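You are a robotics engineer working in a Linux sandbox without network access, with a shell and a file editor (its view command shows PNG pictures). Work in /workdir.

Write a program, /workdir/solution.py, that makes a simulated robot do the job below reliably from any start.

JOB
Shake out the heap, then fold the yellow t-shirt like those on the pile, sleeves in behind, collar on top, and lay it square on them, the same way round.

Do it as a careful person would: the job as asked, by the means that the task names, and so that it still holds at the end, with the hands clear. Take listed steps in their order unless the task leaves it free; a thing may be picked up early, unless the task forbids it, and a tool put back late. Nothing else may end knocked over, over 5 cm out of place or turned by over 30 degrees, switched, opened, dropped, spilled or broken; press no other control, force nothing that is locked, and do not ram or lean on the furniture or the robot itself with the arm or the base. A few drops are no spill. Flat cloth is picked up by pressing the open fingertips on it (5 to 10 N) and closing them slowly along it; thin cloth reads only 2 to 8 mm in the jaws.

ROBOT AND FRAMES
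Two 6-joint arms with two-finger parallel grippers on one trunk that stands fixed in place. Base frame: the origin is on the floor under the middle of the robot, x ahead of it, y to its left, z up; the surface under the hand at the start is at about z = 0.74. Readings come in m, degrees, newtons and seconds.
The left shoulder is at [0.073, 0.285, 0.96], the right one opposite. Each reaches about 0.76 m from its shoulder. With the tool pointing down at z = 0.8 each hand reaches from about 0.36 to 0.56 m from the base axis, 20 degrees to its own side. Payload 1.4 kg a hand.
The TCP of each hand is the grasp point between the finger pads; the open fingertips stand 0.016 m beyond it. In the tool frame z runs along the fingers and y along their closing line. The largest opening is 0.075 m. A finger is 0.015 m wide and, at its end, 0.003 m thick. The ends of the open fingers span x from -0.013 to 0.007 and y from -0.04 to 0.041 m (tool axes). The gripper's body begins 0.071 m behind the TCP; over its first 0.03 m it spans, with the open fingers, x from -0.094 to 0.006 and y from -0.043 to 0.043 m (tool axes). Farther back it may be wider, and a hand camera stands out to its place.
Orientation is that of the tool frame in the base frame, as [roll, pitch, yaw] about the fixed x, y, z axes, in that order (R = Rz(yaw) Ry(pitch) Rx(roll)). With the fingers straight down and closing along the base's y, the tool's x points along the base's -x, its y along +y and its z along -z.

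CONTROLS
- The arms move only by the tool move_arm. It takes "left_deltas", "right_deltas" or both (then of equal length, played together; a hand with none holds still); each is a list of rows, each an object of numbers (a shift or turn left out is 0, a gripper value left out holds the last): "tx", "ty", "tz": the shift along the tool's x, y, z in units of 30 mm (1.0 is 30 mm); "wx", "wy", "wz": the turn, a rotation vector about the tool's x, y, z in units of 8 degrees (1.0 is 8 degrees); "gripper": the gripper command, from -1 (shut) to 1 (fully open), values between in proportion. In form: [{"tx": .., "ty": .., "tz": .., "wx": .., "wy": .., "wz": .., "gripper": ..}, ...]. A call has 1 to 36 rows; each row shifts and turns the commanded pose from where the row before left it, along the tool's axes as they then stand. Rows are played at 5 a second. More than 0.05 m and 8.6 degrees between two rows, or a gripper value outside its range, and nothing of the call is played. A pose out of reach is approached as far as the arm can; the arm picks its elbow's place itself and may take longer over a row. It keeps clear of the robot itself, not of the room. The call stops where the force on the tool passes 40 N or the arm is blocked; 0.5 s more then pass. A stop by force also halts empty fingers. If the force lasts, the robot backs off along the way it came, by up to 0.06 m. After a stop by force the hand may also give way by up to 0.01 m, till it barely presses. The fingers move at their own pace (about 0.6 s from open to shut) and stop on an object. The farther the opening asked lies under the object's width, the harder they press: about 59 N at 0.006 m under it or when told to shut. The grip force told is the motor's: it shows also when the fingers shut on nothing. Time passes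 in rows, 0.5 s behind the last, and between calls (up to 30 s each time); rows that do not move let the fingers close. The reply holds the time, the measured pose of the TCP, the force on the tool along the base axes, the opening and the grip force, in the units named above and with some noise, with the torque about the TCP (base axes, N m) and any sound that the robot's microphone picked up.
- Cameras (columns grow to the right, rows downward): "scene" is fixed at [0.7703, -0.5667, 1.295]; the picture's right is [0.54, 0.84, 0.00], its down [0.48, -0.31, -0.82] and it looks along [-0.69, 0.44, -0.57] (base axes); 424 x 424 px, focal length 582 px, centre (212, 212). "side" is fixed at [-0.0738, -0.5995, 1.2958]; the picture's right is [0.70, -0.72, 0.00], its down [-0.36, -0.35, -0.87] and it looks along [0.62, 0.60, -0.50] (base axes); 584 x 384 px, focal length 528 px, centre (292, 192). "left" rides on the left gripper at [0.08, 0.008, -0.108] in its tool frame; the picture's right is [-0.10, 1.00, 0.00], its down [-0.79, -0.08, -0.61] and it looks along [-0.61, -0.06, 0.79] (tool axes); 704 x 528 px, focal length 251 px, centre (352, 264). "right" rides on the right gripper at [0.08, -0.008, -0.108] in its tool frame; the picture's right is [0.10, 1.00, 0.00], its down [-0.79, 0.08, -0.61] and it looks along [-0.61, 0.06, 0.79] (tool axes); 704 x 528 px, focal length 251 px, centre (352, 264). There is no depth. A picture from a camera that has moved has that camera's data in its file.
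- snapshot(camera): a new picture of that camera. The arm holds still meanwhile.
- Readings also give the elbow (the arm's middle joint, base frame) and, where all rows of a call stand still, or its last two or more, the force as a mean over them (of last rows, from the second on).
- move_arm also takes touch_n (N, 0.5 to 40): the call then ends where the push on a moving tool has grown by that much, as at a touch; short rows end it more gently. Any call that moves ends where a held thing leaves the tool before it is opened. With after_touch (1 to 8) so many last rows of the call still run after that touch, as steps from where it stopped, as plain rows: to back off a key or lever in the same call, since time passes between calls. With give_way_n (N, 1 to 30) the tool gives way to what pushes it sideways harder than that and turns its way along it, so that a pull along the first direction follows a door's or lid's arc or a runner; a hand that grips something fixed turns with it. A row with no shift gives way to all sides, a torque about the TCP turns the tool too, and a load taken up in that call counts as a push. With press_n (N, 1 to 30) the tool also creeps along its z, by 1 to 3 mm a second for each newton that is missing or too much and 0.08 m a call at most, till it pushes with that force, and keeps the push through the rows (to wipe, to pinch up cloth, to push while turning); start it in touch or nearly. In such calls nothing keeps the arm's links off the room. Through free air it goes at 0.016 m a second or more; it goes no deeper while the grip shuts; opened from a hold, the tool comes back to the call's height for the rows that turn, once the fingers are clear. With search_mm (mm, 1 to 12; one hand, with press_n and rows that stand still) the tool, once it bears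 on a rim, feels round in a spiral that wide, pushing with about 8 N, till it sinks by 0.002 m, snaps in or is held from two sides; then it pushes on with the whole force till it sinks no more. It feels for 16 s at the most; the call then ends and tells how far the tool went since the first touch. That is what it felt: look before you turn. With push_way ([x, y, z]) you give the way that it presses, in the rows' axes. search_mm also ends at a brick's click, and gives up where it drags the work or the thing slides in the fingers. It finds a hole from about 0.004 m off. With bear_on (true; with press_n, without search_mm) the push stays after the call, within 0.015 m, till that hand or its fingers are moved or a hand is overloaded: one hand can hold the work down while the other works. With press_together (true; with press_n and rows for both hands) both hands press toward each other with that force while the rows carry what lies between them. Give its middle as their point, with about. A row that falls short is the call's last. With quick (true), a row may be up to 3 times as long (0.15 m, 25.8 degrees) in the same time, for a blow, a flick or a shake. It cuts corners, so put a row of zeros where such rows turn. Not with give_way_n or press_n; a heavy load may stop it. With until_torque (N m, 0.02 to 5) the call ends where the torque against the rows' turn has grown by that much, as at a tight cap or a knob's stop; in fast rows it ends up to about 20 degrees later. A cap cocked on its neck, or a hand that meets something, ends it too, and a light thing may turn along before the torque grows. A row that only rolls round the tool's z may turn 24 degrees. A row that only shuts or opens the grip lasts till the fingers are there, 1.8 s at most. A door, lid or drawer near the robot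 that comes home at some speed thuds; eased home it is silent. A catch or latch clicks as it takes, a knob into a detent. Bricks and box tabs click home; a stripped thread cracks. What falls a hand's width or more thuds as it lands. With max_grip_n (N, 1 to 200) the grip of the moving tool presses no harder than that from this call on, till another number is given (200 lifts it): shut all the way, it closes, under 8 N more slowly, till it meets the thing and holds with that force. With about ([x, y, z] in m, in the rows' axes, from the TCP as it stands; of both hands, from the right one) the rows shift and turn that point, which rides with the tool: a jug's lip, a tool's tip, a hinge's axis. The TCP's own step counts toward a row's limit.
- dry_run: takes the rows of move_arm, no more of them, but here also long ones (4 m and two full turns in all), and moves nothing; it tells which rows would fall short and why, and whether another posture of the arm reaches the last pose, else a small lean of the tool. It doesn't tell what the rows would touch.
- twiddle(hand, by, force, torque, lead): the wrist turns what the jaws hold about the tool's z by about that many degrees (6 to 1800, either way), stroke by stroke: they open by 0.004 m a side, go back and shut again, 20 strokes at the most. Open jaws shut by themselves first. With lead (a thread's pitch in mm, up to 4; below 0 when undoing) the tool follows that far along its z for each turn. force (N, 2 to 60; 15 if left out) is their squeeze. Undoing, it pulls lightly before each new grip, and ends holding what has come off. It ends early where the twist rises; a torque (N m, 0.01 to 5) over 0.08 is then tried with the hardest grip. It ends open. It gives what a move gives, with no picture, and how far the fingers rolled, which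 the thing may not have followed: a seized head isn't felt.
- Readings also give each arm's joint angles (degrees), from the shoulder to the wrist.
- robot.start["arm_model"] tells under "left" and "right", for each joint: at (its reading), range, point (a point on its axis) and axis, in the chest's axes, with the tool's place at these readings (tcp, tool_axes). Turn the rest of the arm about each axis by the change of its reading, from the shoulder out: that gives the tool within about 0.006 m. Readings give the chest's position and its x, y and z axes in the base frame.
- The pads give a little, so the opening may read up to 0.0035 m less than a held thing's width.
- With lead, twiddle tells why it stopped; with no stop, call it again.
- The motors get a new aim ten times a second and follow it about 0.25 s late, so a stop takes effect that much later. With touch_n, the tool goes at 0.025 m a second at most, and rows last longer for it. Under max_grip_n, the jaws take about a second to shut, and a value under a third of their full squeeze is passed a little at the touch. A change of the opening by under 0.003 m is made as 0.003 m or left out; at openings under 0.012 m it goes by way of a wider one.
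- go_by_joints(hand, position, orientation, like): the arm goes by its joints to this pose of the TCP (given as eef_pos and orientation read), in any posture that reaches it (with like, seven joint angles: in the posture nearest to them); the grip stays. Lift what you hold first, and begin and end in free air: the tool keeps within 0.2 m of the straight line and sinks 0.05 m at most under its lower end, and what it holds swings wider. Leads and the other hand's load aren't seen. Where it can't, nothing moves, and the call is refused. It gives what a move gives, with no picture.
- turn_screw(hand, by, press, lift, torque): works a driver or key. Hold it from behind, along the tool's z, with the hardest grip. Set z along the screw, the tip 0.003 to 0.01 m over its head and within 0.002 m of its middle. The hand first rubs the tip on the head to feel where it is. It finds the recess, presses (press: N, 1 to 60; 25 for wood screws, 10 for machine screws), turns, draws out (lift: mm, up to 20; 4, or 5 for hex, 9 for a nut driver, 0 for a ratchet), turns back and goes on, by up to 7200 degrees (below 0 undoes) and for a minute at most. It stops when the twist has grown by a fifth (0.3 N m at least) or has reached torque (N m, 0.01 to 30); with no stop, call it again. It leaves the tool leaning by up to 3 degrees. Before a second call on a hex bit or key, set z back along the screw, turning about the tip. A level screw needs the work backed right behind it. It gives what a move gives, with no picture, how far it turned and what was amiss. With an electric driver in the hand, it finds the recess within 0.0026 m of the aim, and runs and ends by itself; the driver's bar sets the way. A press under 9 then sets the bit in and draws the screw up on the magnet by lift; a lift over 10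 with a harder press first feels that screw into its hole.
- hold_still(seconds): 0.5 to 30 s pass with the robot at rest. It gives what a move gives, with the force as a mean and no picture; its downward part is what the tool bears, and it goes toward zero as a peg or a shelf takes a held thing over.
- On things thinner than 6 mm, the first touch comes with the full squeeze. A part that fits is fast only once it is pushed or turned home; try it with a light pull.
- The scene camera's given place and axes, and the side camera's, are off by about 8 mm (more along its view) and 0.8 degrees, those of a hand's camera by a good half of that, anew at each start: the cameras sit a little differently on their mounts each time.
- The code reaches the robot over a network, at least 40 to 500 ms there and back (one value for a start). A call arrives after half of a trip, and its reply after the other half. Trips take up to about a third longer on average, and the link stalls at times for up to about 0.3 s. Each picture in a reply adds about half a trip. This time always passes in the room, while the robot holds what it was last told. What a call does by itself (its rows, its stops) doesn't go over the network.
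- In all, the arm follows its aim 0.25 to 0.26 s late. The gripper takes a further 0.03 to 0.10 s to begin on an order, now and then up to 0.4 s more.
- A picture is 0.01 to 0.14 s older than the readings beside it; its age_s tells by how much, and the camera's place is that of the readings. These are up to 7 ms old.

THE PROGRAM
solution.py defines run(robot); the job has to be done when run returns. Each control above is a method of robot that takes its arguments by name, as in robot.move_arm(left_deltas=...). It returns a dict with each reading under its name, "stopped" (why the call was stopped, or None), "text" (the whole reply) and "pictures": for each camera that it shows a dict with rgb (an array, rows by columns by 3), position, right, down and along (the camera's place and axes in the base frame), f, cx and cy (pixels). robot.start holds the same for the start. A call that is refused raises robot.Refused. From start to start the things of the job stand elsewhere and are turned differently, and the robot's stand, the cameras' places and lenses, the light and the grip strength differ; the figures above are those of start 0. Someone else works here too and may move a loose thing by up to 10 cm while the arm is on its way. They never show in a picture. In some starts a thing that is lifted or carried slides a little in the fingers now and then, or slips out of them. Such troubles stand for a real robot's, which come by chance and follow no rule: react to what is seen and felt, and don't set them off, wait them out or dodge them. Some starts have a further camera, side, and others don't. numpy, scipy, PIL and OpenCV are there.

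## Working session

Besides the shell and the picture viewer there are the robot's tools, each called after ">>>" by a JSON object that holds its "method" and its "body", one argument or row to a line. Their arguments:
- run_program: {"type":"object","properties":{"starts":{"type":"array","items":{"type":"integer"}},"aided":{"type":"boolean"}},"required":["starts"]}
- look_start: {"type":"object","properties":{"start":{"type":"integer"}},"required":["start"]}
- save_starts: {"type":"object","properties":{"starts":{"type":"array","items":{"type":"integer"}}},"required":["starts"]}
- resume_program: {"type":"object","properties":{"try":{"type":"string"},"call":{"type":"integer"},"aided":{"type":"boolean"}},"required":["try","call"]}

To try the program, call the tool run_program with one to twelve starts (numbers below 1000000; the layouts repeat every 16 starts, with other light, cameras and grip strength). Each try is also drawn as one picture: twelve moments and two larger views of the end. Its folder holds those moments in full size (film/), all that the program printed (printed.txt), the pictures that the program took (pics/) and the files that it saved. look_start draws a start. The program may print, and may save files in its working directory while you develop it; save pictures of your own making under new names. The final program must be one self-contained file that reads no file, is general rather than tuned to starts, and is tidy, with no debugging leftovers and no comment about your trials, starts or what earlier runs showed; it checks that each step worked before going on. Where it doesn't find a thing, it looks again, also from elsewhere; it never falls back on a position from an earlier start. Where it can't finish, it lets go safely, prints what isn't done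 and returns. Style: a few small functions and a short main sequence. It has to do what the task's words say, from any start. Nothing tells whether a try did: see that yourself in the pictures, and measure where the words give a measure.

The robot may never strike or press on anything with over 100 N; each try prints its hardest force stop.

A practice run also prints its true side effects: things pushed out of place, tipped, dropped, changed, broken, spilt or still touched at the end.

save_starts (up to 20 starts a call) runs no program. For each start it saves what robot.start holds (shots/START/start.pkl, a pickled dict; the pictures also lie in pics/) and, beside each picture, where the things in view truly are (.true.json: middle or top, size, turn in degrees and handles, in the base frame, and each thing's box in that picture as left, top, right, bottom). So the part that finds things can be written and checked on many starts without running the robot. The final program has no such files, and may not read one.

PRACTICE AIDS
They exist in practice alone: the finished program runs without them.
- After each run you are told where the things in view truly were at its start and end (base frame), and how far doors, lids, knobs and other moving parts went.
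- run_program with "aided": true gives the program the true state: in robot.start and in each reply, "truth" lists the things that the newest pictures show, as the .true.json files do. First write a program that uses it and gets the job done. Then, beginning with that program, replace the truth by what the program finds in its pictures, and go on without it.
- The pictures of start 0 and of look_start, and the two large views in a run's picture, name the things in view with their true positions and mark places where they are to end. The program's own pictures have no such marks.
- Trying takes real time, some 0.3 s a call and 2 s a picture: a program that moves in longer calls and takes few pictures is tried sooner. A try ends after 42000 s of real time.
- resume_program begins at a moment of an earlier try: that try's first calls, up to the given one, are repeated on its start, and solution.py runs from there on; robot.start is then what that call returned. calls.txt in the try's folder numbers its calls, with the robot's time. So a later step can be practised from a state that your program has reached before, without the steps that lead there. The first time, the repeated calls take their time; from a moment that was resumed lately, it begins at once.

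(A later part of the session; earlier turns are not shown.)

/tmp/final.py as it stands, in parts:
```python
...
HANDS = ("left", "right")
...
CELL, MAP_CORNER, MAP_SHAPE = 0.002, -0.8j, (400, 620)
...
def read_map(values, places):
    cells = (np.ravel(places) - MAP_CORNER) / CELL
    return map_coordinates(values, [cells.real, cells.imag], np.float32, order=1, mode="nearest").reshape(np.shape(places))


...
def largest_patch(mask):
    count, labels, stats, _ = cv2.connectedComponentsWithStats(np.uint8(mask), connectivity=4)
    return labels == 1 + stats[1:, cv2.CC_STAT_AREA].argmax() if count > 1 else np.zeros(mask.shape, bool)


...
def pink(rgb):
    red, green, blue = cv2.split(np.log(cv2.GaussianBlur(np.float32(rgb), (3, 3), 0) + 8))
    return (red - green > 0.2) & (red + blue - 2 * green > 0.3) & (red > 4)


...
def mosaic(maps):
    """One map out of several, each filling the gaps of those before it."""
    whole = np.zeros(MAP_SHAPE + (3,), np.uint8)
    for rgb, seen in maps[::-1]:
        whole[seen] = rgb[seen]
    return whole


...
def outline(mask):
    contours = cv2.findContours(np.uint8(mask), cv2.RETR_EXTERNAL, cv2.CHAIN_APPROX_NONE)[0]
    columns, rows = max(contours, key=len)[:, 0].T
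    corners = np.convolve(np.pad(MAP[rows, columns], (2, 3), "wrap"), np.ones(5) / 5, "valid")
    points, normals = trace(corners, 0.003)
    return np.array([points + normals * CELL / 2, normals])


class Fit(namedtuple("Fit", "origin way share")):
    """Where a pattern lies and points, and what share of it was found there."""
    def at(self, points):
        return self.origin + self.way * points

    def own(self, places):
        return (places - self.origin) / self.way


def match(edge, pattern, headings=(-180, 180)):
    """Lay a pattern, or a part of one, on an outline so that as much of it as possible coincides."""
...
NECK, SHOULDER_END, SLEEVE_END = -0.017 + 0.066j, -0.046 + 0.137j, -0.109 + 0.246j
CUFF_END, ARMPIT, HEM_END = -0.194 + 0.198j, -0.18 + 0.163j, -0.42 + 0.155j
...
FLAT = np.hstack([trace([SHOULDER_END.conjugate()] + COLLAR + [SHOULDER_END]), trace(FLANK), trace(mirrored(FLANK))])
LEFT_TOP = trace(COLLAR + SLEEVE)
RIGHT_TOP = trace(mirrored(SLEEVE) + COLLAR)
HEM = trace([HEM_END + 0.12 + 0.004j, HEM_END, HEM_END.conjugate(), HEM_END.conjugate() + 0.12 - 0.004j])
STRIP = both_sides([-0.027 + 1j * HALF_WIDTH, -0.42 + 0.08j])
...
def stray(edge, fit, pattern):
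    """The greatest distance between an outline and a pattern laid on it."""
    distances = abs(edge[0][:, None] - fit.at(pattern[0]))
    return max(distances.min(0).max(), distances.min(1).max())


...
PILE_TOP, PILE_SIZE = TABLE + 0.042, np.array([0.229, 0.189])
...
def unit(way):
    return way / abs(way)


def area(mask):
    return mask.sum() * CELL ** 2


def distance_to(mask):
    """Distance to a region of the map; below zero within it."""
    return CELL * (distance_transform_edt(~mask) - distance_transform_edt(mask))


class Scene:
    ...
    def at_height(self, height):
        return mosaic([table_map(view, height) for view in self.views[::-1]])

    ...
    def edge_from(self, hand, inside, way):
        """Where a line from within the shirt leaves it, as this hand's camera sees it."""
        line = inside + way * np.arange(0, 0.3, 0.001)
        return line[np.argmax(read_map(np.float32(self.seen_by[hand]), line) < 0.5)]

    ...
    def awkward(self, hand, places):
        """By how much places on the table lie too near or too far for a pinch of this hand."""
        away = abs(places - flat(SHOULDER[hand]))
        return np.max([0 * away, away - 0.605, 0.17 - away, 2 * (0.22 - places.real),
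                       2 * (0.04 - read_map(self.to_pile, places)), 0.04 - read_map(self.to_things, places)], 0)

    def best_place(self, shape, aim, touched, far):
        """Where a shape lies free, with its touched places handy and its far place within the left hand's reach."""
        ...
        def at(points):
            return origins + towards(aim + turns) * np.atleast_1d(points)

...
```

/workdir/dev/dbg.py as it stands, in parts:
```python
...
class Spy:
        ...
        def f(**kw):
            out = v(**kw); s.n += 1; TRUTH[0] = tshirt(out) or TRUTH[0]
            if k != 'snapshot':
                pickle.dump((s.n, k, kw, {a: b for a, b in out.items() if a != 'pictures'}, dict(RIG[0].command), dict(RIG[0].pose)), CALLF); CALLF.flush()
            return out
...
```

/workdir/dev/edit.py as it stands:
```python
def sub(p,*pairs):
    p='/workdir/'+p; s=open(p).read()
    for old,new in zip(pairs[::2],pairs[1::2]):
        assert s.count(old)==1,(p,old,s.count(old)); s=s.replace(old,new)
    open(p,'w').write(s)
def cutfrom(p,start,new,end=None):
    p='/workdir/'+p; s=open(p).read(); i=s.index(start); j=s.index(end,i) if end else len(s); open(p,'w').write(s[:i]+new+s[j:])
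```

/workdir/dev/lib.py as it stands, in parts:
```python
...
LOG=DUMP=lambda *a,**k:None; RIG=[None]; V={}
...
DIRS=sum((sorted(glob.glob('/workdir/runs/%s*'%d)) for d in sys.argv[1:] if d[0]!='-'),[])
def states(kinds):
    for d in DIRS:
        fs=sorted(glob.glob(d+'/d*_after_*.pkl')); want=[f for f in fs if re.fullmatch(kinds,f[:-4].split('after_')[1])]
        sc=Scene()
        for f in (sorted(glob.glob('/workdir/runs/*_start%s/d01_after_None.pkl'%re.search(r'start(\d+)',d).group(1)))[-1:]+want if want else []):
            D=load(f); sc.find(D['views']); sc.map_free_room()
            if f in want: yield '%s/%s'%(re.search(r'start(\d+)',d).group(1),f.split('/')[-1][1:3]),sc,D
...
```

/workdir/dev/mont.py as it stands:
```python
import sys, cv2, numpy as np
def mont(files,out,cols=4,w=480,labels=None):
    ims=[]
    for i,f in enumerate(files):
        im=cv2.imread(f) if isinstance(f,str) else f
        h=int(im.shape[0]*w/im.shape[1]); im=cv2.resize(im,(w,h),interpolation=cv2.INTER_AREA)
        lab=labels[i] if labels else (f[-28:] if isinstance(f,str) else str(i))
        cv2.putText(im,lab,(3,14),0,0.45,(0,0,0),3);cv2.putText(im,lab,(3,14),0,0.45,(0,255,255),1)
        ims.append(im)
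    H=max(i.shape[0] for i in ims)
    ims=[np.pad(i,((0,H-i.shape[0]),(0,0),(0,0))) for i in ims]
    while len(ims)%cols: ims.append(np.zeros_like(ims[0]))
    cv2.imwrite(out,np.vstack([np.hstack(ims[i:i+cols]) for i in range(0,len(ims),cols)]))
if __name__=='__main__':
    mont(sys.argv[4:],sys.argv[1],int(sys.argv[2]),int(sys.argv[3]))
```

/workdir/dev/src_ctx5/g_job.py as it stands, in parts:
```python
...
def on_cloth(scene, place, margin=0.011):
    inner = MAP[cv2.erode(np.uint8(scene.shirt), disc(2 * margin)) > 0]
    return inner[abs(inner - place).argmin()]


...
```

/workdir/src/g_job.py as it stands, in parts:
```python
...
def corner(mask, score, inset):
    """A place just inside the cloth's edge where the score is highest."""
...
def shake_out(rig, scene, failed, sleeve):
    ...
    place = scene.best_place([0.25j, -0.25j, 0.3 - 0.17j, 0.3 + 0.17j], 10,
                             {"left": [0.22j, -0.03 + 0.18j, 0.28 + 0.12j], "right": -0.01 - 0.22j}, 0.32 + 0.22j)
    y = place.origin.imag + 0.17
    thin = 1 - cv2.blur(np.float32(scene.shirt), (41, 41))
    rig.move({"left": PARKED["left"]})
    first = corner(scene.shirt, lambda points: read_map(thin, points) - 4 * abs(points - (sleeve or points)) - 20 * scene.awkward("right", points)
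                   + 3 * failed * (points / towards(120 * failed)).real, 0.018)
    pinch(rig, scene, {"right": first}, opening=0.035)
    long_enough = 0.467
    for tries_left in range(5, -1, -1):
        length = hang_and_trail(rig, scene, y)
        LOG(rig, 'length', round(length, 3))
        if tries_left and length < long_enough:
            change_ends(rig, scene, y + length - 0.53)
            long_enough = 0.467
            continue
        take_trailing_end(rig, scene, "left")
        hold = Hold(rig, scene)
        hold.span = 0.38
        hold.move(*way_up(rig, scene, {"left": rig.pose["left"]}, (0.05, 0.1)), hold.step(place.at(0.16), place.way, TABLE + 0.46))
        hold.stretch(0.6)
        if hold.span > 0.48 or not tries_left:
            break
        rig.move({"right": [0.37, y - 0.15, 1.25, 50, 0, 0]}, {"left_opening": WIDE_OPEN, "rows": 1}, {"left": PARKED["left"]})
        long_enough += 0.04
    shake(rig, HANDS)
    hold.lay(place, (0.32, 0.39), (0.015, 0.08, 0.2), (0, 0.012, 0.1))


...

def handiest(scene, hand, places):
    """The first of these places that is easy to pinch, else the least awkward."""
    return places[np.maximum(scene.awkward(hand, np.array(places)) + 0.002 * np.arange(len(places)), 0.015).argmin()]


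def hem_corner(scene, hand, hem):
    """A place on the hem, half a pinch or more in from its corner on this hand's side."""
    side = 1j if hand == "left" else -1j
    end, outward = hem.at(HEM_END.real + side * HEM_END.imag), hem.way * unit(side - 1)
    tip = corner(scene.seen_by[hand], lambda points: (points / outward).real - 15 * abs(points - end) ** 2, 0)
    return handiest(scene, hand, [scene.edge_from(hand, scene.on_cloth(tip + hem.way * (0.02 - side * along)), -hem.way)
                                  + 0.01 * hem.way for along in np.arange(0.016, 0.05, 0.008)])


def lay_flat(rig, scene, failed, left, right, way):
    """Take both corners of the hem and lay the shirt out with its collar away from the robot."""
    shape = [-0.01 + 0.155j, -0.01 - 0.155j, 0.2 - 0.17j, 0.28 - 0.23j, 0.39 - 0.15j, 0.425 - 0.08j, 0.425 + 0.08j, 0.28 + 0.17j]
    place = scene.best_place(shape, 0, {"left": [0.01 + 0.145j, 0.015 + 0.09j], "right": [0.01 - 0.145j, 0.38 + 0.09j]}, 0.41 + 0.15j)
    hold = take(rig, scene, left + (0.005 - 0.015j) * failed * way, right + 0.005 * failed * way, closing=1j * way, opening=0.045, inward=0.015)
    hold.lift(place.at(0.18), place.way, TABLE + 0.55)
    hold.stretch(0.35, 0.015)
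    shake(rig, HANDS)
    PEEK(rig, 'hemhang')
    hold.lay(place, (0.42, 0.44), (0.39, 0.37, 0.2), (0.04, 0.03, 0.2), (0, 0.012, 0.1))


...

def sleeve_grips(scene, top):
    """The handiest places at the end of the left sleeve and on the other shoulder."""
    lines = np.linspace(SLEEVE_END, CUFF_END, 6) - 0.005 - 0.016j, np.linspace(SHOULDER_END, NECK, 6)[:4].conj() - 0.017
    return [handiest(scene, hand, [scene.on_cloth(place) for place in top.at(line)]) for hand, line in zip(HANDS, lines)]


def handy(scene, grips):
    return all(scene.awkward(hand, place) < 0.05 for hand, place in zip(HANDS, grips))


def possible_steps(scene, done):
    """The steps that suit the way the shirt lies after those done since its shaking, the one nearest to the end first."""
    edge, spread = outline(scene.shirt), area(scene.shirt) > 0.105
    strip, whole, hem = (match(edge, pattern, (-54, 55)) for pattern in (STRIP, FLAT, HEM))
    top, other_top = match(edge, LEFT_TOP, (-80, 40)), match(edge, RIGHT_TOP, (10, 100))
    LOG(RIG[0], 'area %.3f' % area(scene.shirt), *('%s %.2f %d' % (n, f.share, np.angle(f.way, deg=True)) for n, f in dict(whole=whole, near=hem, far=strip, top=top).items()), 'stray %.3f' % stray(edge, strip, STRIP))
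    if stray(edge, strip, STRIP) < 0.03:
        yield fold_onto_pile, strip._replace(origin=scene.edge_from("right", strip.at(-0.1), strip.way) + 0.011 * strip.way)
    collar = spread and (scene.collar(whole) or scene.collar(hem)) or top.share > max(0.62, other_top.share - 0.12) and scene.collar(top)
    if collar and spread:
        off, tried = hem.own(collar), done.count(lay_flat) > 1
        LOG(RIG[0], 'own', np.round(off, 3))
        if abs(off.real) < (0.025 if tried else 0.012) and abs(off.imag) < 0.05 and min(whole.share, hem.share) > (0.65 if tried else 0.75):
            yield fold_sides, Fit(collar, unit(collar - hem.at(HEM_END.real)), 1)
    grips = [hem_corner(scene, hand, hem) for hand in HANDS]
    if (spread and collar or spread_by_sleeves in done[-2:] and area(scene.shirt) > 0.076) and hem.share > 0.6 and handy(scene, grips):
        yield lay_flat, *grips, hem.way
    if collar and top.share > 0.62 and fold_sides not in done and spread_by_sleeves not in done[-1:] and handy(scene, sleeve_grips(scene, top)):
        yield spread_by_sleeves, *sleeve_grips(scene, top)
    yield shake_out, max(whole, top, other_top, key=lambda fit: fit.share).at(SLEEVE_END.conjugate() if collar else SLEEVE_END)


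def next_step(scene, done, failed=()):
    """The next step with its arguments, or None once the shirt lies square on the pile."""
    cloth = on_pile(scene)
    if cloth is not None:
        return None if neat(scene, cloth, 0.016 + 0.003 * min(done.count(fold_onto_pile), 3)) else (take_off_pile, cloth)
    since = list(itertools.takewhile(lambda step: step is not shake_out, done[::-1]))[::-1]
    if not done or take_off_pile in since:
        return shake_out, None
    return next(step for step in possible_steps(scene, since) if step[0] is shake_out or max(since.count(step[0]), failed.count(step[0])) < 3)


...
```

View /workdir/dev/m1.png

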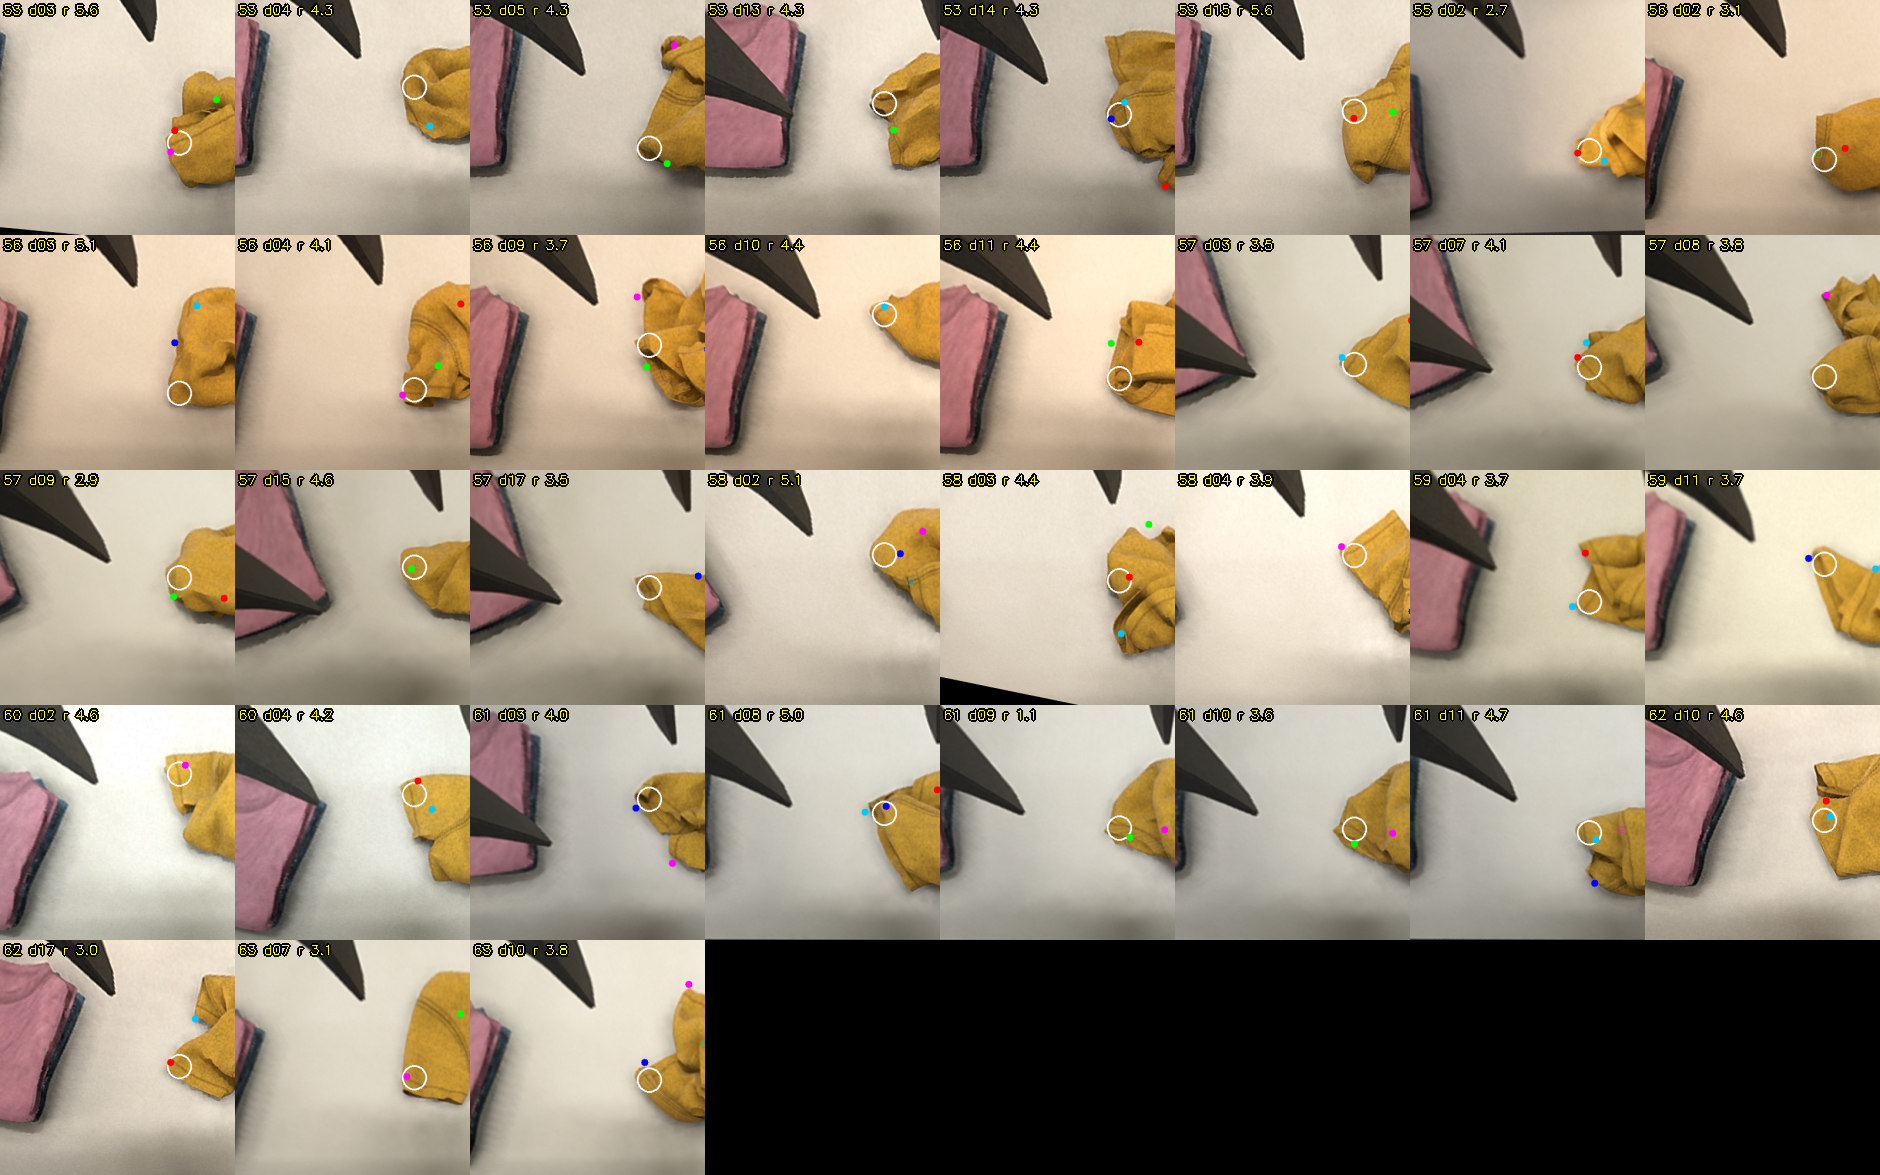

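```bash
cd /workdir && python3 - <<'E'
import re
for l in open('/tmp/cuff.txt'):
    F={m[0]:(float(m[1]),m[3],int(m[4] or 0)) for m in re.findall(r'([LRlrH]) (\S+) +(\S+) (\S+) +(?:n *(-?\d+))?\|',l)}
    name=l.split()[0]; k=max('LR',key=lambda k:F[k][0]); c=max('lr',key=lambda k:F[k][0])
    A=F['L'][0]>max(.62,F['R'][0]-.12) and F['L'][2]>33
    if not A: print(name,l.split()[1],'L',F['L'],'R',F['R'],'l',F['l'][:2],'r',F['r'][:2],'H',F['H'][:2])
E
```

```text
28/04 a0.069 L (0.7, 's2', 14) R (0.93, 'S2', 27) l (0.83, 'S1') r (0.97, 'S1') H (0.63, 'H3')
28/07 a0.069 L (0.59, 's4', 19) R (0.48, 's3', 34) l (0.83, 'h0') r (0.84, 'h10') H (0.43, 'S23')
28/10 a0.071 L (0.67, 's0', 11) R (0.89, 'S1', 39) l (0.84, 'S1') r (0.99, 'S1') H (0.6, 'H4')
29/08 a0.057 L (0.64, 'h0', 14) R (0.61, 'h1', 11) l (0.79, 'h0') r (0.82, 'H0') H (0.69, 'S12')
29/11 a0.047 L (0.54, 'H2', 69) R (0.56, 's5', 18) l (0.76, 'H2') r (0.75, 's3') H (0.58, 's29')
29/14 a0.069 L (0.62, 's3', 56) R (0.87, 'S1', 84) l (0.84, 'S1') r (0.83, 'S1') H (0.62, 'H8')
31/13 a0.083 L (0.61, 's2', 11) R (0.47, 's19', 0) l (0.8, 's2') r (0.88, 'S2') H (0.54, 'S11')
33/04 a0.071 L (0.84, 's0', 21) R (0.51, 'S15', 16) l (0.87, 's1') r (0.83, 's1') H (0.57, 'S22')
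33/07 a0.084 L (0.67, 'H1', 11) R (0.66, 'H0', 9) l (0.84, 'S0') r (0.92, 'S0') H (0.74, 's34')
34/09 a0.082 L (0.97, 's2', 20) R (0.65, 'S1', 10) l (0.99, 's2') r (0.84, 's2') H (0.64, 'S21')
35/12 a0.058 L (0.58, 's7', 11) R (0.7, 'h1', 37) l (0.73, 's5') r (0.65, 's6') H (0.57, 'H5')
36/08 a0.079 L (0.75, 'H0', 17) R (0.66, 'h0', 14) l (0.83, 'H0') r (0.83, 'H0') H (0.76, 's16')
37/12 a0.058 L (0.5, 'H1', 12) R (0.6, 'S4', 20) l (0.87, 'S13') r (0.8, 'S4') H (0.6, 'S35')
38/04 a0.058 L (0.6, 'H3', 27) R (0.7, 's1', 81) l (0.84, 's1') r (0.82, 's1') H (0.58, 'h25')
39/04 a0.067 L (0.65, 's1', 13) R (0.91, 'S1', 13) l (0.83, 'S1') r (0.95, 'S1') H (0.64, 'H8')
39/10 a0.062 L (0.67, 'h4', 0) R (0.56, 'h4', 11) l (0.83, 's0') r (0.81, 'h5') H (0.57, 'H35')
39/13 a0.074 L (0.79, 's1', 18) R (0.53, 'S7', 8) l (0.71, 's1') r (0.8, 's1') H (0.64, 'S27')
40/04 a0.076 L (0.6, 's7', 13) R (0.61, 'S1', 51) l (0.84, 's10') r (0.84, 's10') H (0.48, 'H9')
40/08 a0.066 L (0.69, 'S1', 8) R (0.46, 'S5', 48) l (0.83, 'S2') r (0.82, 'S1') H (0.56, 's40')
40/11 a0.047 L (0.54, 'S2', 51) R (0.51, 'H6', 20) l (0.72, 'h0') r (0.71, 'h0') H (0.55, 's22')
40/14 a0.052 L (0.55, 'H3', 6) R (0.63, 'H2', 19) l (0.83, 'H1') r (0.84, 'H1') H (0.76, 's31')
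40/17 a0.056 L (0.54, 's11', 16) R (0.65, 'S5', 18) l (0.77, 's1') r (0.72, 's0') H (0.59, 'S31')
41/04 a0.070 L (0.73, 's1', 29) R (0.52, 'H15', 16) l (0.83, 's0') r (0.84, 's0') H (0.57, 'S16')
41/07 a0.082 L (0.63, 'H6', 22) R (0.63, 's1', 72) l (0.8, 'h8') r (0.8, 'S13') H (0.61, 'h32')
41/14 a0.091 L (0.67, 'h0', 12) R (0.66, 'H1', 17) l (0.77, 'H2') r (0.77, 'h0') H (0.88, 'S5')
42/08 a0.052 L (0.54, 's2', 23) R (0.51, 'h9', 0) l (0.8, 'h1') r (0.9, 'H1') H (0.62, 'H13')
42/15 a0.052 L (0.45, 'S6', 20) R (0.52, 's1', 30) l (0.81, 's1') r (0.76, 's1') H (0.49, 'h24')
43/12 a0.069 L (0.58, 's1', 0) R (0.53, 'h3', 0) l (0.79, 's1') r (0.83, 's1') H (0.47, 'S24')
43/15 a0.064 L (0.6, 's6', 9) R (0.53, 'h3', 69) l (0.82, 's12') r (0.84, 's12') H (0.61, 'H10')
44/05 a0.071 L (0.68, 's2', 11) R (0.9, 'S2', 15) l (0.84, 'S1') r (0.96, 'S2') H (0.63, 'H3')
45/09 a0.074 L (0.66, 's1', 11) R (0.9, 'S1', 28) l (0.84, 'S1') r (0.93, 'S1') H (0.59, 'H2')
45/12 a0.052 L (0.61, 'S1', 52) R (0.64, 's10', 16) l (0.63, 'S6') r (0.71, 'H0') H (0.55, 's26')
45/15 a0.076 L (0.68, 's2', 20) R (0.94, 'S1', 20) l (0.83, 'S1') r (0.97, 'S1') H (0.59, 'H7')
47/12 a0.093 L (0.61, 'S5', 14) R (0.93, 's0', 53) l (0.83, 's0') r (0.84, 's0') H (0.6, 'h2')
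48/04 a0.057 L (0.7, 'H4', 15) R (0.7, 'h2', 32) l (0.78, 'H12') r (0.76, 'H12') H (0.81, 's9')
48/09 a0.072 L (0.62, 's16', 18) R (0.97, 'S0', 17) l (0.84, 'S0') r (0.93, 'S0') H (0.62, 'H7')
49/04 a0.079 L (0.7, 'h8', 16) R (0.52, 'S15', 21) l (0.83, 'h9') r (0.82, 'h8') H (0.41, 'S16')
49/07 a0.065 L (0.65, 'h13', 1) R (0.56, 'h11', 13) l (0.83, 'h13') r (0.83, 'h13') H (0.65, 's35')
49/10 a0.092 L (0.72, 's1', 15) R (0.62, 's3', 36) l (0.83, 'S4') r (0.83, 's0') H (0.55, 'S16')
49/14 a0.049 L (0.52, 'S11', 10) R (0.56, 'H0', 27) l (0.82, 'S1') r (0.97, 'S1') H (0.54, 'H36')
50/14 a0.061 L (0.53, 'h5', 24) R (0.56, 'S7', 28) l (0.8, 'S17') r (0.81, 'S17') H (0.46, 'S33')
51/04 a0.081 L (0.7, 'H2', 11) R (0.72, 'h2', 11) l (0.83, 'h2') r (0.83, 'h1') H (0.93, 's12')
53/09 a0.063 L (0.52, 'H6', 0) R (0.68, 'h14', 0) l (0.83, 'h14') r (0.83, 'h14') H (0.5, 'S40')
53/11 a0.060 L (0.57, 'S12', 6) R (0.55, 'h11', 21) l (0.76, 'h11') r (0.72, 'h13') H (0.6, 'H36')
56/08 a0.095 L (0.63, 'h2', 13) R (0.61, 'H3', 13) l (0.7, 'H2') r (0.76, 'H1') H (0.7, 'S8')
56/13 a0.066 L (0.64, 's0', 0) R (0.61, 'H7', 0) l (0.75, 'h6') r (0.77, 's1') H (0.56, 'S44')
57/05 a0.070 L (0.65, 'S1', 14) R (0.94, 's0', 73) l (0.83, 's0') r (0.99, 's0') H (0.66, 'h13')
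57/12 a0.065 L (0.57, 's0', 0) R (0.65, 'h9', 11) l (0.81, 's0') r (0.86, 's0') H (0.52, 'H38')
57/19 a0.043 L (0.48, 'h9', 0) R (0.43, 'h9', 0) l (0.82, 'h9') r (0.84, 'h9') H (0.45, 'H36')
58/07 a0.078 L (0.9, 's0', 15) R (0.61, 'S8', 8) l (0.9, 's1') r (0.84, 's1') H (0.61, 'S20')
59/07 a0.078 L (0.66, 'H1', 6) R (0.65, 'H1', 78) l (0.86, 'S0') r (0.94, 'S0') H (0.62, 'h10')
59/10 a0.066 L (0.64, 's3', 19) R (0.65, 'S1', 34) l (0.72, 's4') r (0.68, 's4') H (0.55, 'H35')
59/13 a0.068 L (0.66, 's1', 12) R (0.96, 'S0', 21) l (0.83, 'S0') r (0.99, 'S0') H (0.62, 'H13')
59/15 a0.088 L (0.69, 'H1', 11) R (0.59, 'h1', 11) l (0.83, 'H1') r (0.84, 'H1') H (0.8, 's11')
61/05 a0.074 L (0.62, 'h2', 0) R (0.49, 'h6', 14) l (0.82, 's1') r (0.8, 's1') H (0.58, 'H36')
61/07 a0.069 L (0.66, 'S1', 13) R (0.87, 's0', 68) l (0.82, 's1') r (0.78, 's1') H (0.63, 'h2')
61/13 a0.073 L (0.62, 'S4', 14) R (0.72, 's1', 85) l (0.82, 's1') r (0.93, 's1') H (0.55, 'h6')
61/16 a0.063 L (0.9, 's1', 28) R (0.52, 'S13', 4) l (0.95, 's0') r (0.84, 's0') H (0.57, 'S26')
62/14 a0.067 L (0.62, 'S13', 13) R (0.97, 's0', 64) l (0.83, 's0') r (0.98, 's0') H (0.62, 'h16')
63/09 a0.085 L (0.62, 's3', 19) R (0.51, 'S20', 38) l (0.68, 's3') r (0.77, 's3') H (0.56, 'S9')
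63/12 a0.070 L (0.68, 'h2', 5) R (0.66, 'h1', 10) l (0.84, 's1') r (0.9, 's1') H (0.73, 'H34')
63/14 a0.073 L (0.65, 'H3', 2) R (0.66, 'H1', 10) l (0.8, 'H2') r (0.82, 'H2') H (0.7, 'h7')
```

```bash
cd /workdir/dev && cat > t1.py <<'E'
from lib import *
for name,sc,D in states('sleeves'):
    edge=outline(sc.shirt); hem=match(edge,HEM,(-54,55))
    if hem.share<.7: continue
    place = sc.best_place([0.115j, -0.195j, 0.33 - 0.25j, 0.33 + 0.23j], 5, {"left": [-0.04 + 0.115j, 0.145j, 0.26 + 0.24j], "right": [-0.04 - 0.195j, 0.3 - 0.25j]}, 0.28 + 0.19j)
    g=[hem_corner(sc,h,hem) for h in HANDS]; c=hem.at(HEM_END)
    pk=distance_to(largest_patch(pink(sc.at_height(PILE_TOP-.007))))
    print(name,'place',np.round(place.origin,2),int(np.angle(place.way,deg=1)),'corner',np.round(place.own(c),3),'hem %d'%np.angle(hem.way/place.way,deg=1),'to_pile %.3f pink %.3f'%(read_map(sc.to_pile,c),read_map(pk,c)),'in %d %d'%(1e3*(.155-hem.own(g[0]).imag),1e3*(.155+hem.own(g[1]).imag)),'grip to pile %.3f'%read_map(sc.to_pile,g[0]))
E
python3 t1.py 040 043 046
```

```text
28/11 place (0.26-0.18j) 0 corner (0.017+0.164j) hem -9 to_pile 0.023 pink 0.037 in 29 12 grip to pile 0.051
29/05 place (0.26-0.11j) 0 corner (-0.004+0.212j) hem -9 to_pile -0.002 pink 0.008 in 55 33 grip to pile 0.030
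29/15 place (0.26-0.11j) 0 corner (0.002+0.144j) hem 1 to_pile 0.044 pink 0.064 in 20 31 grip to pile 0.064
30/05 place (0.29-0.3j) 10 corner (0.011+0.167j) hem 2 to_pile 0.075 pink 0.091 in 20 26 grip to pile 0.089
31/06 place (0.26-0.19j) 0 corner (0.018+0.164j) hem 5 to_pile 0.026 pink 0.040 in 14 20 grip to pile 0.036
32/05 place (0.29-0.2j) -10 corner (0.018+0.148j) hem 2 to_pile 0.032 pink 0.046 in 23 23 grip to pile 0.037
33/11 place (0.26-0.11j) 0 corner (-0.02+0.151j) hem 2 to_pile 0.051 pink 0.066 in 12 26 grip to pile 0.057
33/13 place (0.26-0.11j) 0 corner (-0.029+0.136j) hem -1 to_pile 0.068 pink 0.083 in 17 33 grip to pile 0.080
34/05 place (0.29-0.27j) 0 corner (-0.036+0.121j) hem 7 to_pile 0.080 pink 0.094 in 16 38 grip to pile 0.087
35/05 place (0.29-0.23j) 5 corner (-0.025+0.163j) hem -5 to_pile 0.062 pink 0.078 in 11 16 grip to pile 0.072
37/05 place (0.26-0.2j) 0 corner (0.011+0.179j) hem 2 to_pile 0.013 pink 0.029 in 26 28 grip to pile 0.037
38/05 place (0.27-0.22j) 5 corner (-0.006+0.145j) hem 3 to_pile 0.084 pink 0.099 in 22 14 grip to pile 0.102
38/13 place (0.27-0.22j) 5 corner (0.017+0.15j) hem -2 to_pile 0.074 pink 0.090 in 13 22 grip to pile 0.086
41/11 place (0.26-0.15j) 0 corner (0.03+0.193j) hem -12 to_pile 0.020 pink 0.031 in 40 21 grip to pile 0.036
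42/05 place (0.26-0.18j) 0 corner (0.076+0.217j) hem -14 to_pile -0.042 pink -0.028 in 82 24 grip to pile 0.022
43/05 place (0.28-0.23j) 5 corner (0.043+0.141j) hem 2 to_pile 0.074 pink 0.088 in 16 25 grip to pile 0.088
44/09 place (0.26-0.19j) 0 corner (0.012+0.176j) hem -8 to_pile 0.012 pink 0.025 in 23 13 grip to pile 0.034
45/05 place (0.26-0.11j) 0 corner (0.005+0.132j) hem 5 to_pile 0.057 pink 0.074 in 14 42 grip to pile 0.071
46/05 place (0.31-0.27j) 5 corner (0.022+0.101j) hem 17 to_pile 0.094 pink 0.106 in 16 27 grip to pile 0.104
46/09 place (0.31-0.28j) 5 corner (-0.001+0.115j) hem 8 to_pile 0.099 pink 0.112 in 12 23 grip to pile 0.105
47/05 place (0.26-0.19j) 0 corner (-0.004+0.121j) hem 8 to_pile 0.069 pink 0.084 in 14 23 grip to pile 0.081
47/13 place (0.26-0.19j) 0 corner (-0.047+0.064j) hem 14 to_pile 0.135 pink 0.151 in 24 19 grip to pile 0.157
50/05 place (0.27-0.29j) 5 corner (0.006+0.13j) hem 3 to_pile 0.090 pink 0.102 in 18 36 grip to pile 0.101
51/06 place (0.29-0.23j) 5 corner (-0.018+0.16j) hem -6 to_pile 0.061 pink 0.076 in 21 14 grip to pile 0.080
52/04 place (0.29-0.27j) 5 corner (0.044+0.177j) hem -2 to_pile 0.029 pink 0.042 in 28 20 grip to pile 0.054
53/18 place (0.26-0.21j) 0 corner (0.011+0.128j) hem 7 to_pile 0.070 pink 0.086 in 20 28 grip to pile 0.088
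54/04 place (0.27-0.22j) 5 corner (0.028+0.111j) hem 7 to_pile 0.105 pink 0.120 in 19 39 grip to pile 0.121
55/05 place (0.26-0.19j) 0 corner (0.027+0.179j) hem -4 to_pile 0.013 pink 0.027 in 22 22 grip to pile 0.037
56/16 place (0.27-0.2j) 0 corner (0.01+0.111j) hem 7 to_pile 0.075 pink 0.088 in 17 22 grip to pile 0.088
58/11 place (0.29-0.19j) 5 corner (0.035+0.184j) hem -8 to_pile -0.015 pink 0.004 in 54 27 grip to pile 0.036
58/15 place (0.29-0.19j) 5 corner (-0.055+0.098j) hem 10 to_pile 0.108 pink 0.127 in 25 28 grip to pile 0.119
60/07 place (0.26-0.19j) 0 corner (0.025+0.168j) hem 2 to_pile 0.017 pink 0.029 in 24 9 grip to pile 0.038
62/05 place (0.3-0.26j) 0 corner (-0.036+0.095j) hem 11 to_pile 0.106 pink 0.121 in 11 43 grip to pile 0.112
63/04 place (0.26-0.19j) 0 corner (0.039+0.163j) hem 0 to_pile 0.025 pink 0.037 in 17 20 grip to pile 0.039
```

```bash
cd /workdir && grep -nE "_after_|pressed|shut|INTERR|strained" runs/043_start47/log.txt | sed -n '/d06_after/,/d09_after/p' | cut -c1-250; cd dev; python3 flats.py 043_start47 043_start44 046_start58 040_start33 043_start51 '-k=sleeves' -c=8 -w=240; cp m1.png m2.png; cat > t2.py <<'E'
from lib import *
ims=[];labs=[]
for name,sc,D in states('flat|sleeves!'):
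    edge=outline(sc.shirt); top=match(edge,LEFT_TOP,(-80,40)); wh=match(edge,FLAT,(-54,55))
    if wh.share>.8: continue
    im=mosaic(sc.maps)[...,::-1].copy(); g=sleeve_grips(sc,top)
    for p in g: c=(p-MAP_CORNER)/CELL; cv2.circle(im,(int(c.imag),int(c.real)),4,(255,0,0),-1)
    ims.append(im[70:360,140:450][::-1,::-1].copy()); labs.append(name+' %.2f %.2f %d'%(wh.share,top.share,handy(sc,g)))
mont(ims,'/workdir/dev/m1.png',8,240,labs)
E
python3 t2.py 040 043 046
```

```text
33: 247.0  2439 d06_after_flat call 93 open 0.84 own [[0.229, -0.107, 0.745], [0.227, -0.394, 0.742], [0.59, -0.422, 0.754], [0.557, -0.059, 0.744]] neck [0.591, -0.28, 0.756] top 0.779
37: 254.9  2455 pressed {'left': ((13.0), 5.0, [0.528, -0.052, 0.74, 22.502, 0.0, 0.0]), 'right': ((15.0), 5.8, [0.556, -0.382, 0.74, 14.371, 0.601, 2.326])}
38: 259.1  2544 INTERRUPTED Interrupted('stopped in row 4 (left hand): the held thing left the tool; the commanded pose is now the measured one')
39: 278.1  2598 d07_after_sleeves! call 105 open 0.85 own [[0.23, -0.107, 0.745], [0.227, -0.395, 0.742], [0.593, -0.425, 0.751], [0.558, -0.06, 0.744]] neck [0.596, -0.279, 0.755] top 0.775
43: 285.6  2614 pressed {'left': ((12.5), 2.3, [0.528, -0.052, 0.74, 22.516, -0.0, -0.0]), 'right': ((15.9), 4.1, [0.552, -0.386, 0.74, 18.866, 0.012, 0.013])}
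44: 291.1  2767 INTERRUPTED Interrupted('stopped in row 7 (left hand): the held thing left the tool; the commanded pose is now the measured one')
45: 309.7  2838 d08_after_sleeves! call 117 open 0.85 own [[0.232, -0.107, 0.744], [0.233, -0.402, 0.743], [0.598, -0.43, 0.75], [0.562, -0.062, 0.743]] neck [0.6, -0.281, 0.755] top 0.77
49: 317.6  2859 pressed {'left': ((12.4), 3.2, [0.532, -0.054, 0.74, 23.492, -0.0, -0.0]), 'right': ((14.6), 6.6, [0.552, -0.396, 0.74, 10.092, -0.0, -0.002])}
50: 327.4  3105 shut [('left', 0.0011), ('right', 0.0054)]
51: 327.4  3105 INTERRUPTED Empty()
52: 343.8  3189 d09_after_sleeves! call 126 open 0.83 own [[0.239, -0.11, 0.743], [0.242, -0.408, 0.742], [0.597, -0.436, 0.75], [0.565, -0.066, 0.744]] neck [0.602, -0.294, 0.755] top 0.769
47/05 sh w 1.9/5.4 pinch 0.368 span 0.414 1.5 1.2 4.2 -> 0.105 0.65 0.95 None
47/13 sh w 2.7/3.0 pinch 0.365 span 0.403 1.7 2.7 4.1 -> 0.113 0.63 0.89 (-0.053+0.029j)
44/09 sh w 1.9/3.7 pinch 0.371 span 0.408 2.2 2.8 5.0 -> 0.113 0.57 0.90 (-0.06+0.034j)
44/15 sl w 2.1/5.0 pinch 0.323 span 0.375 1.8 2.2 3.9 -> 0.107 0.36 0.68 None
58/11 sh w 3.9/3.7 pinch 0.369 span 0.395 1.8 3.6 -> 0.106 0.51 0.89 None
58/15 fl w 3.5/3.9 pinch 0.318 span 0.357 0.9 1.3 3.5 -> 0.123 0.87 0.90 (-0.032+0.015j)
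33/11 sh w 2.4/4.5 pinch 0.361 span 0.457 0.0 1.2 2.0 1.2 3.0 -> 0.100 0.46 0.90 None
33/13 fl w 3.9/4.2 pinch 0.338 span 0.401 0.3 1.5 2.8 4.8 -> 0.106 0.60 0.89 None
51/06 fl w 4.1/3.2 pinch 0.364 span 0.427 0.9 1.5 2.6 4.8 -> 0.128 0.80 0.98 (-0.038+0.01j)
```

View /workdir/dev/m1.png

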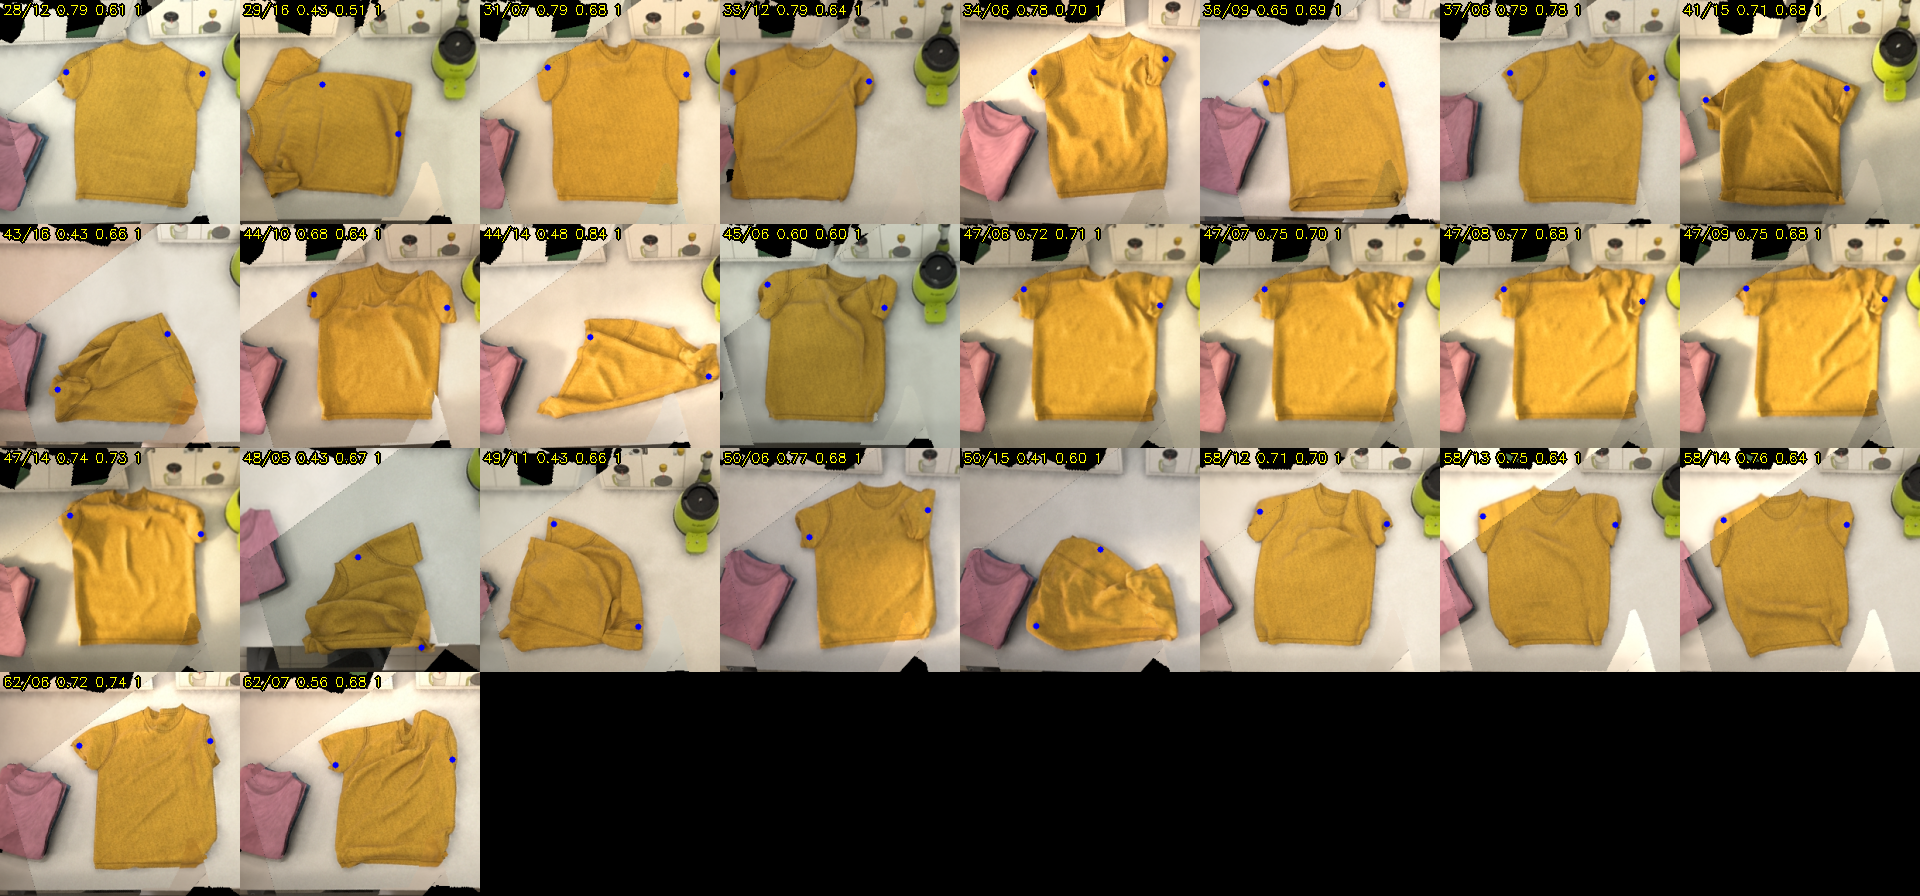

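```bash
cd /workdir && cp -r src dev/src_046 && python3 - <<'E'
exec(open('dev/edit.py').read())
cutfrom('src/g_job.py','def handiest(scene','''def hem_corner(scene, hand, hem):
    """A place on the hem, half a pinch in from its corner on this hand's side, or more if the pile is in the way."""
    side = 1j if hand == "left" else -1j
    end, outward = hem.at(HEM_END.real + side * HEM_END.imag), hem.way * unit(side - 1)
    tip = corner(scene.seen_by[hand], lambda points: (points / outward).real - 15 * abs(points - end) ** 2, 0)
    for along in np.arange(0.016, 0.05, 0.004):
        place = scene.edge_from(hand, scene.on_cloth(tip + hem.way * (0.02 - side * along)), -hem.way) + 0.01 * hem.way
        if read_map(scene.to_pile, place) > 0.028:
            break
    return place


''','def lay_flat(')
cutfrom('src/g_job.py','def sleeve_grips(scene','''def sleeve_grips(scene, top):
    """The handiest places at the end of the left sleeve and on the other shoulder, the outer ones first."""
    lines = np.linspace(SLEEVE_END, CUFF_END, 6) - 0.005 - 0.016j, np.linspace(SHOULDER_END, NECK, 6)[:4].conj() - 0.017
    for hand, line in zip(HANDS, lines):
        places = np.array([scene.on_cloth(place) for place in top.at(line)])
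        yield places[np.maximum(scene.awkward(hand, places) + 0.002 * np.arange(len(places)), 0.015).argmin()]


def handy(scene, grips):
    return all(scene.awkward(hand, place) < 0.05 for hand, place in zip(HANDS, grips))


def possible_steps(scene, done):
    """The steps that suit the way the shirt lies after those done since its shaking, the one nearest to the end first."""
    edge, size = outline(scene.shirt), area(scene.shirt)
    strip, whole, hem = (match(edge, pattern, (-54, 55)) for pattern in (STRIP, FLAT, HEM))
    top, other_top = match(edge, LEFT_TOP, (-80, 40)), match(edge, RIGHT_TOP, (10, 100))
    LOG(RIG[0], 'area %.3f' % area(scene.shirt), *('%s %.2f %d' % (n, f.share, np.angle(f.way, deg=True)) for n, f in dict(whole=whole, near=hem, far=strip, top=top, other=other_top).items()), 'stray %.3f' % stray(edge, strip, STRIP))
    if stray(edge, strip, STRIP) < 0.035:
        yield fold_onto_pile, strip._replace(origin=scene.edge_from("right", strip.at(-0.1), strip.way) + 0.011 * strip.way)

    collar = size > 0.105 and (scene.collar(whole) or scene.collar(hem))
    share, slack = (0.7, 0.025) if done.count(lay_flat) > 1 else (0.78, 0.014)
    if collar and whole.share > share and hem.share > share - 0.08 and abs(hem.own(collar).real) < slack and abs(hem.own(collar).imag) < 0.05:
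        yield fold_sides, Fit(collar, unit(collar - hem.at(HEM_END.real)), 1)

    upper, sleeve = (top, SLEEVE_END) if top.share > other_top.share - 0.05 else (other_top, SLEEVE_END.conjugate())
    face_up = collar or spread_by_sleeves in done and whole.share < 0.78 or upper.share > 0.62 and scene.collar(upper)
    corners, sleeves = [hem_corner(scene, hand, hem) for hand in HANDS], list(sleeve_grips(scene, top))
    just_spread = spread_by_sleeves in done[-1:]
    if face_up and size > 0.076 and hem.share > (0.6 if just_spread else 0.85) and handy(scene, corners):
        yield lay_flat, *corners, hem.way
    if face_up and (upper is top or collar) and top.share > 0.62 and fold_sides not in done and not just_spread and handy(scene, sleeves):
        yield spread_by_sleeves, *sleeves
    yield shake_out, upper.at(SLEEVE_END.conjugate() if face_up else SLEEVE_END if upper.share > 0.71 else sleeve)


''','def next_step(')
sub('src/g_job.py','''    long_enough = 0.467
    for''','''    long_enough = 0.485
    for''','''            long_enough = 0.467
''','''            long_enough = 0.485
''','hold.span > 0.48 or','hold.span > 0.475 or','"left": [-0.04 + 0.115j, 0.145j, 0.26 + 0.24j]','"left": [-0.04 + 0.115j, 0.02 + 0.16j, 0.26 + 0.24j]')
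E
./mk.sh exp10; cat > dev/t3.py <<'E'
from lib import *
NM=dict(shake=shake_out,sleeves=spread_by_sleeves,flat=lay_flat,sides=fold_sides,pile=fold_onto_pile,off=take_off_pile); out={}
for name,sc,D in states('shake|sleeves|flat|sides'):
    k,n=name.split('/'); d=[d for d in DIRS if d.endswith('start'+k)][0]
    done=[NM[m] for g in sorted(glob.glob(d+'/d*_after_*.pkl')) for m in [g[:-4].split('after_')[1]] if g.split('/')[-1][1:3]<=n and m in NM]
    st=next_step(sc,done); x=''
    if st[0] is shake_out:
        thin=1-cv2.blur(np.float32(sc.shirt),(41,41)); p=corner(sc.shirt,lambda P:read_map(thin,P)-4*abs(P-st[1])-20*sc.awkward('right',P),0)
        C=np.array([complex(*q[:2]) for q in D['truth']['own_corners']]); i=abs(C-p).argmin(); x='='+'HhsS'[i]+'%d'%(100*abs(C-p)[i])
    out.setdefault((done[-1].__name__,st[0].__name__),[]).append(name+x)
for k in sorted(out): print(*k,len(out[k]),' '.join(out[k]))
E
cd dev; time python3 t3.py 040 043 046
```

```text
fold_sides fold_onto_pile 19 30/07 31/08 32/07 35/07 36/10 37/07 38/07 38/15 43/07 46/11 50/07 51/08 52/06 53/21 54/06 55/07 56/18 60/09 63/06
fold_sides shake_out 1 47/15=s4
lay_flat fold_sides 20 30/06 31/07 32/06 33/15 34/06 35/06 37/06 38/06 38/14 43/06 46/10 51/07 52/05 53/19 53/20 54/05 55/06 56/17 60/08 63/05
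lay_flat lay_flat 4 33/12 47/06 47/14 51/05
lay_flat shake_out 9 28/12=s3 29/16=S2 41/15=s1 43/16=S8 44/10=s2 45/06=s4 48/05=s0 49/11=s0 50/15=h11
lay_flat spread_by_sleeves 7 36/09 50/06 58/12 58/13 58/14 62/06 62/07
shake_out shake_out 62 28/04=s2 28/07=s3 28/10=S1 29/08=h0 29/11=H0 29/14=S1 31/13=s1 33/04=s0 33/07=H0 34/09=s2 35/12=h0 36/08=H1 37/12=S4 38/04=s1 39/04=s1 39/10=h4 39/13=s1 40/04=s9 40/08=S1 40/11=S0 40/14=H1 40/17=S0 41/04=s0 41/07=H6 41/14=h0 42/08=s1 42/15=s2 43/12=s0 43/15=s7 44/05=s2 45/09=s1 45/12=S0 45/15=s4 47/12=s0 48/04=H1 48/09=s3 49/04=h9 49/07=h13 49/10=s0 49/14=S8 50/14=H3 51/04=H1 53/09=h13 53/11=h11 56/08=h2 56/13=s0 57/05=s0 57/12=h10 57/19=h9 58/07=s1 59/07=H1 59/10=s2 59/13=s0 59/15=H1 61/05=h1 61/07=s1 61/13=s1 61/16=s0 62/14=s0 63/09=s2 63/12=h2 63/14=H2
shake_out spread_by_sleeves 34 29/04 30/04 31/05 32/04 33/10 34/04 34/12 35/04 36/04 37/04 38/12 39/07 41/10 42/04 42/11 43/04 44/08 44/13 45/04 46/04 46/08 47/04 48/12 50/04 52/03 53/17 54/03 55/04 56/15 58/10 60/06 62/04 62/19 63/03
spread_by_sleeves lay_flat 35 28/11 29/05 29/15 30/05 31/06 32/05 33/11 33/13 34/05 35/05 37/05 38/05 38/13 40/05 41/11 42/05 43/05 44/09 44/15 45/05 46/05 46/09 47/05 47/13 50/05 51/06 52/04 53/18 54/04 55/05 56/16 58/11 60/07 62/05 63/04
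spread_by_sleeves shake_out 7 34/13=s3 35/13=h1 36/05=s14 42/12=s8 48/06=s0 48/13=s1 58/15=s7
real	2m14.835s
user	2m12.665s
sys	0m2.276s
```

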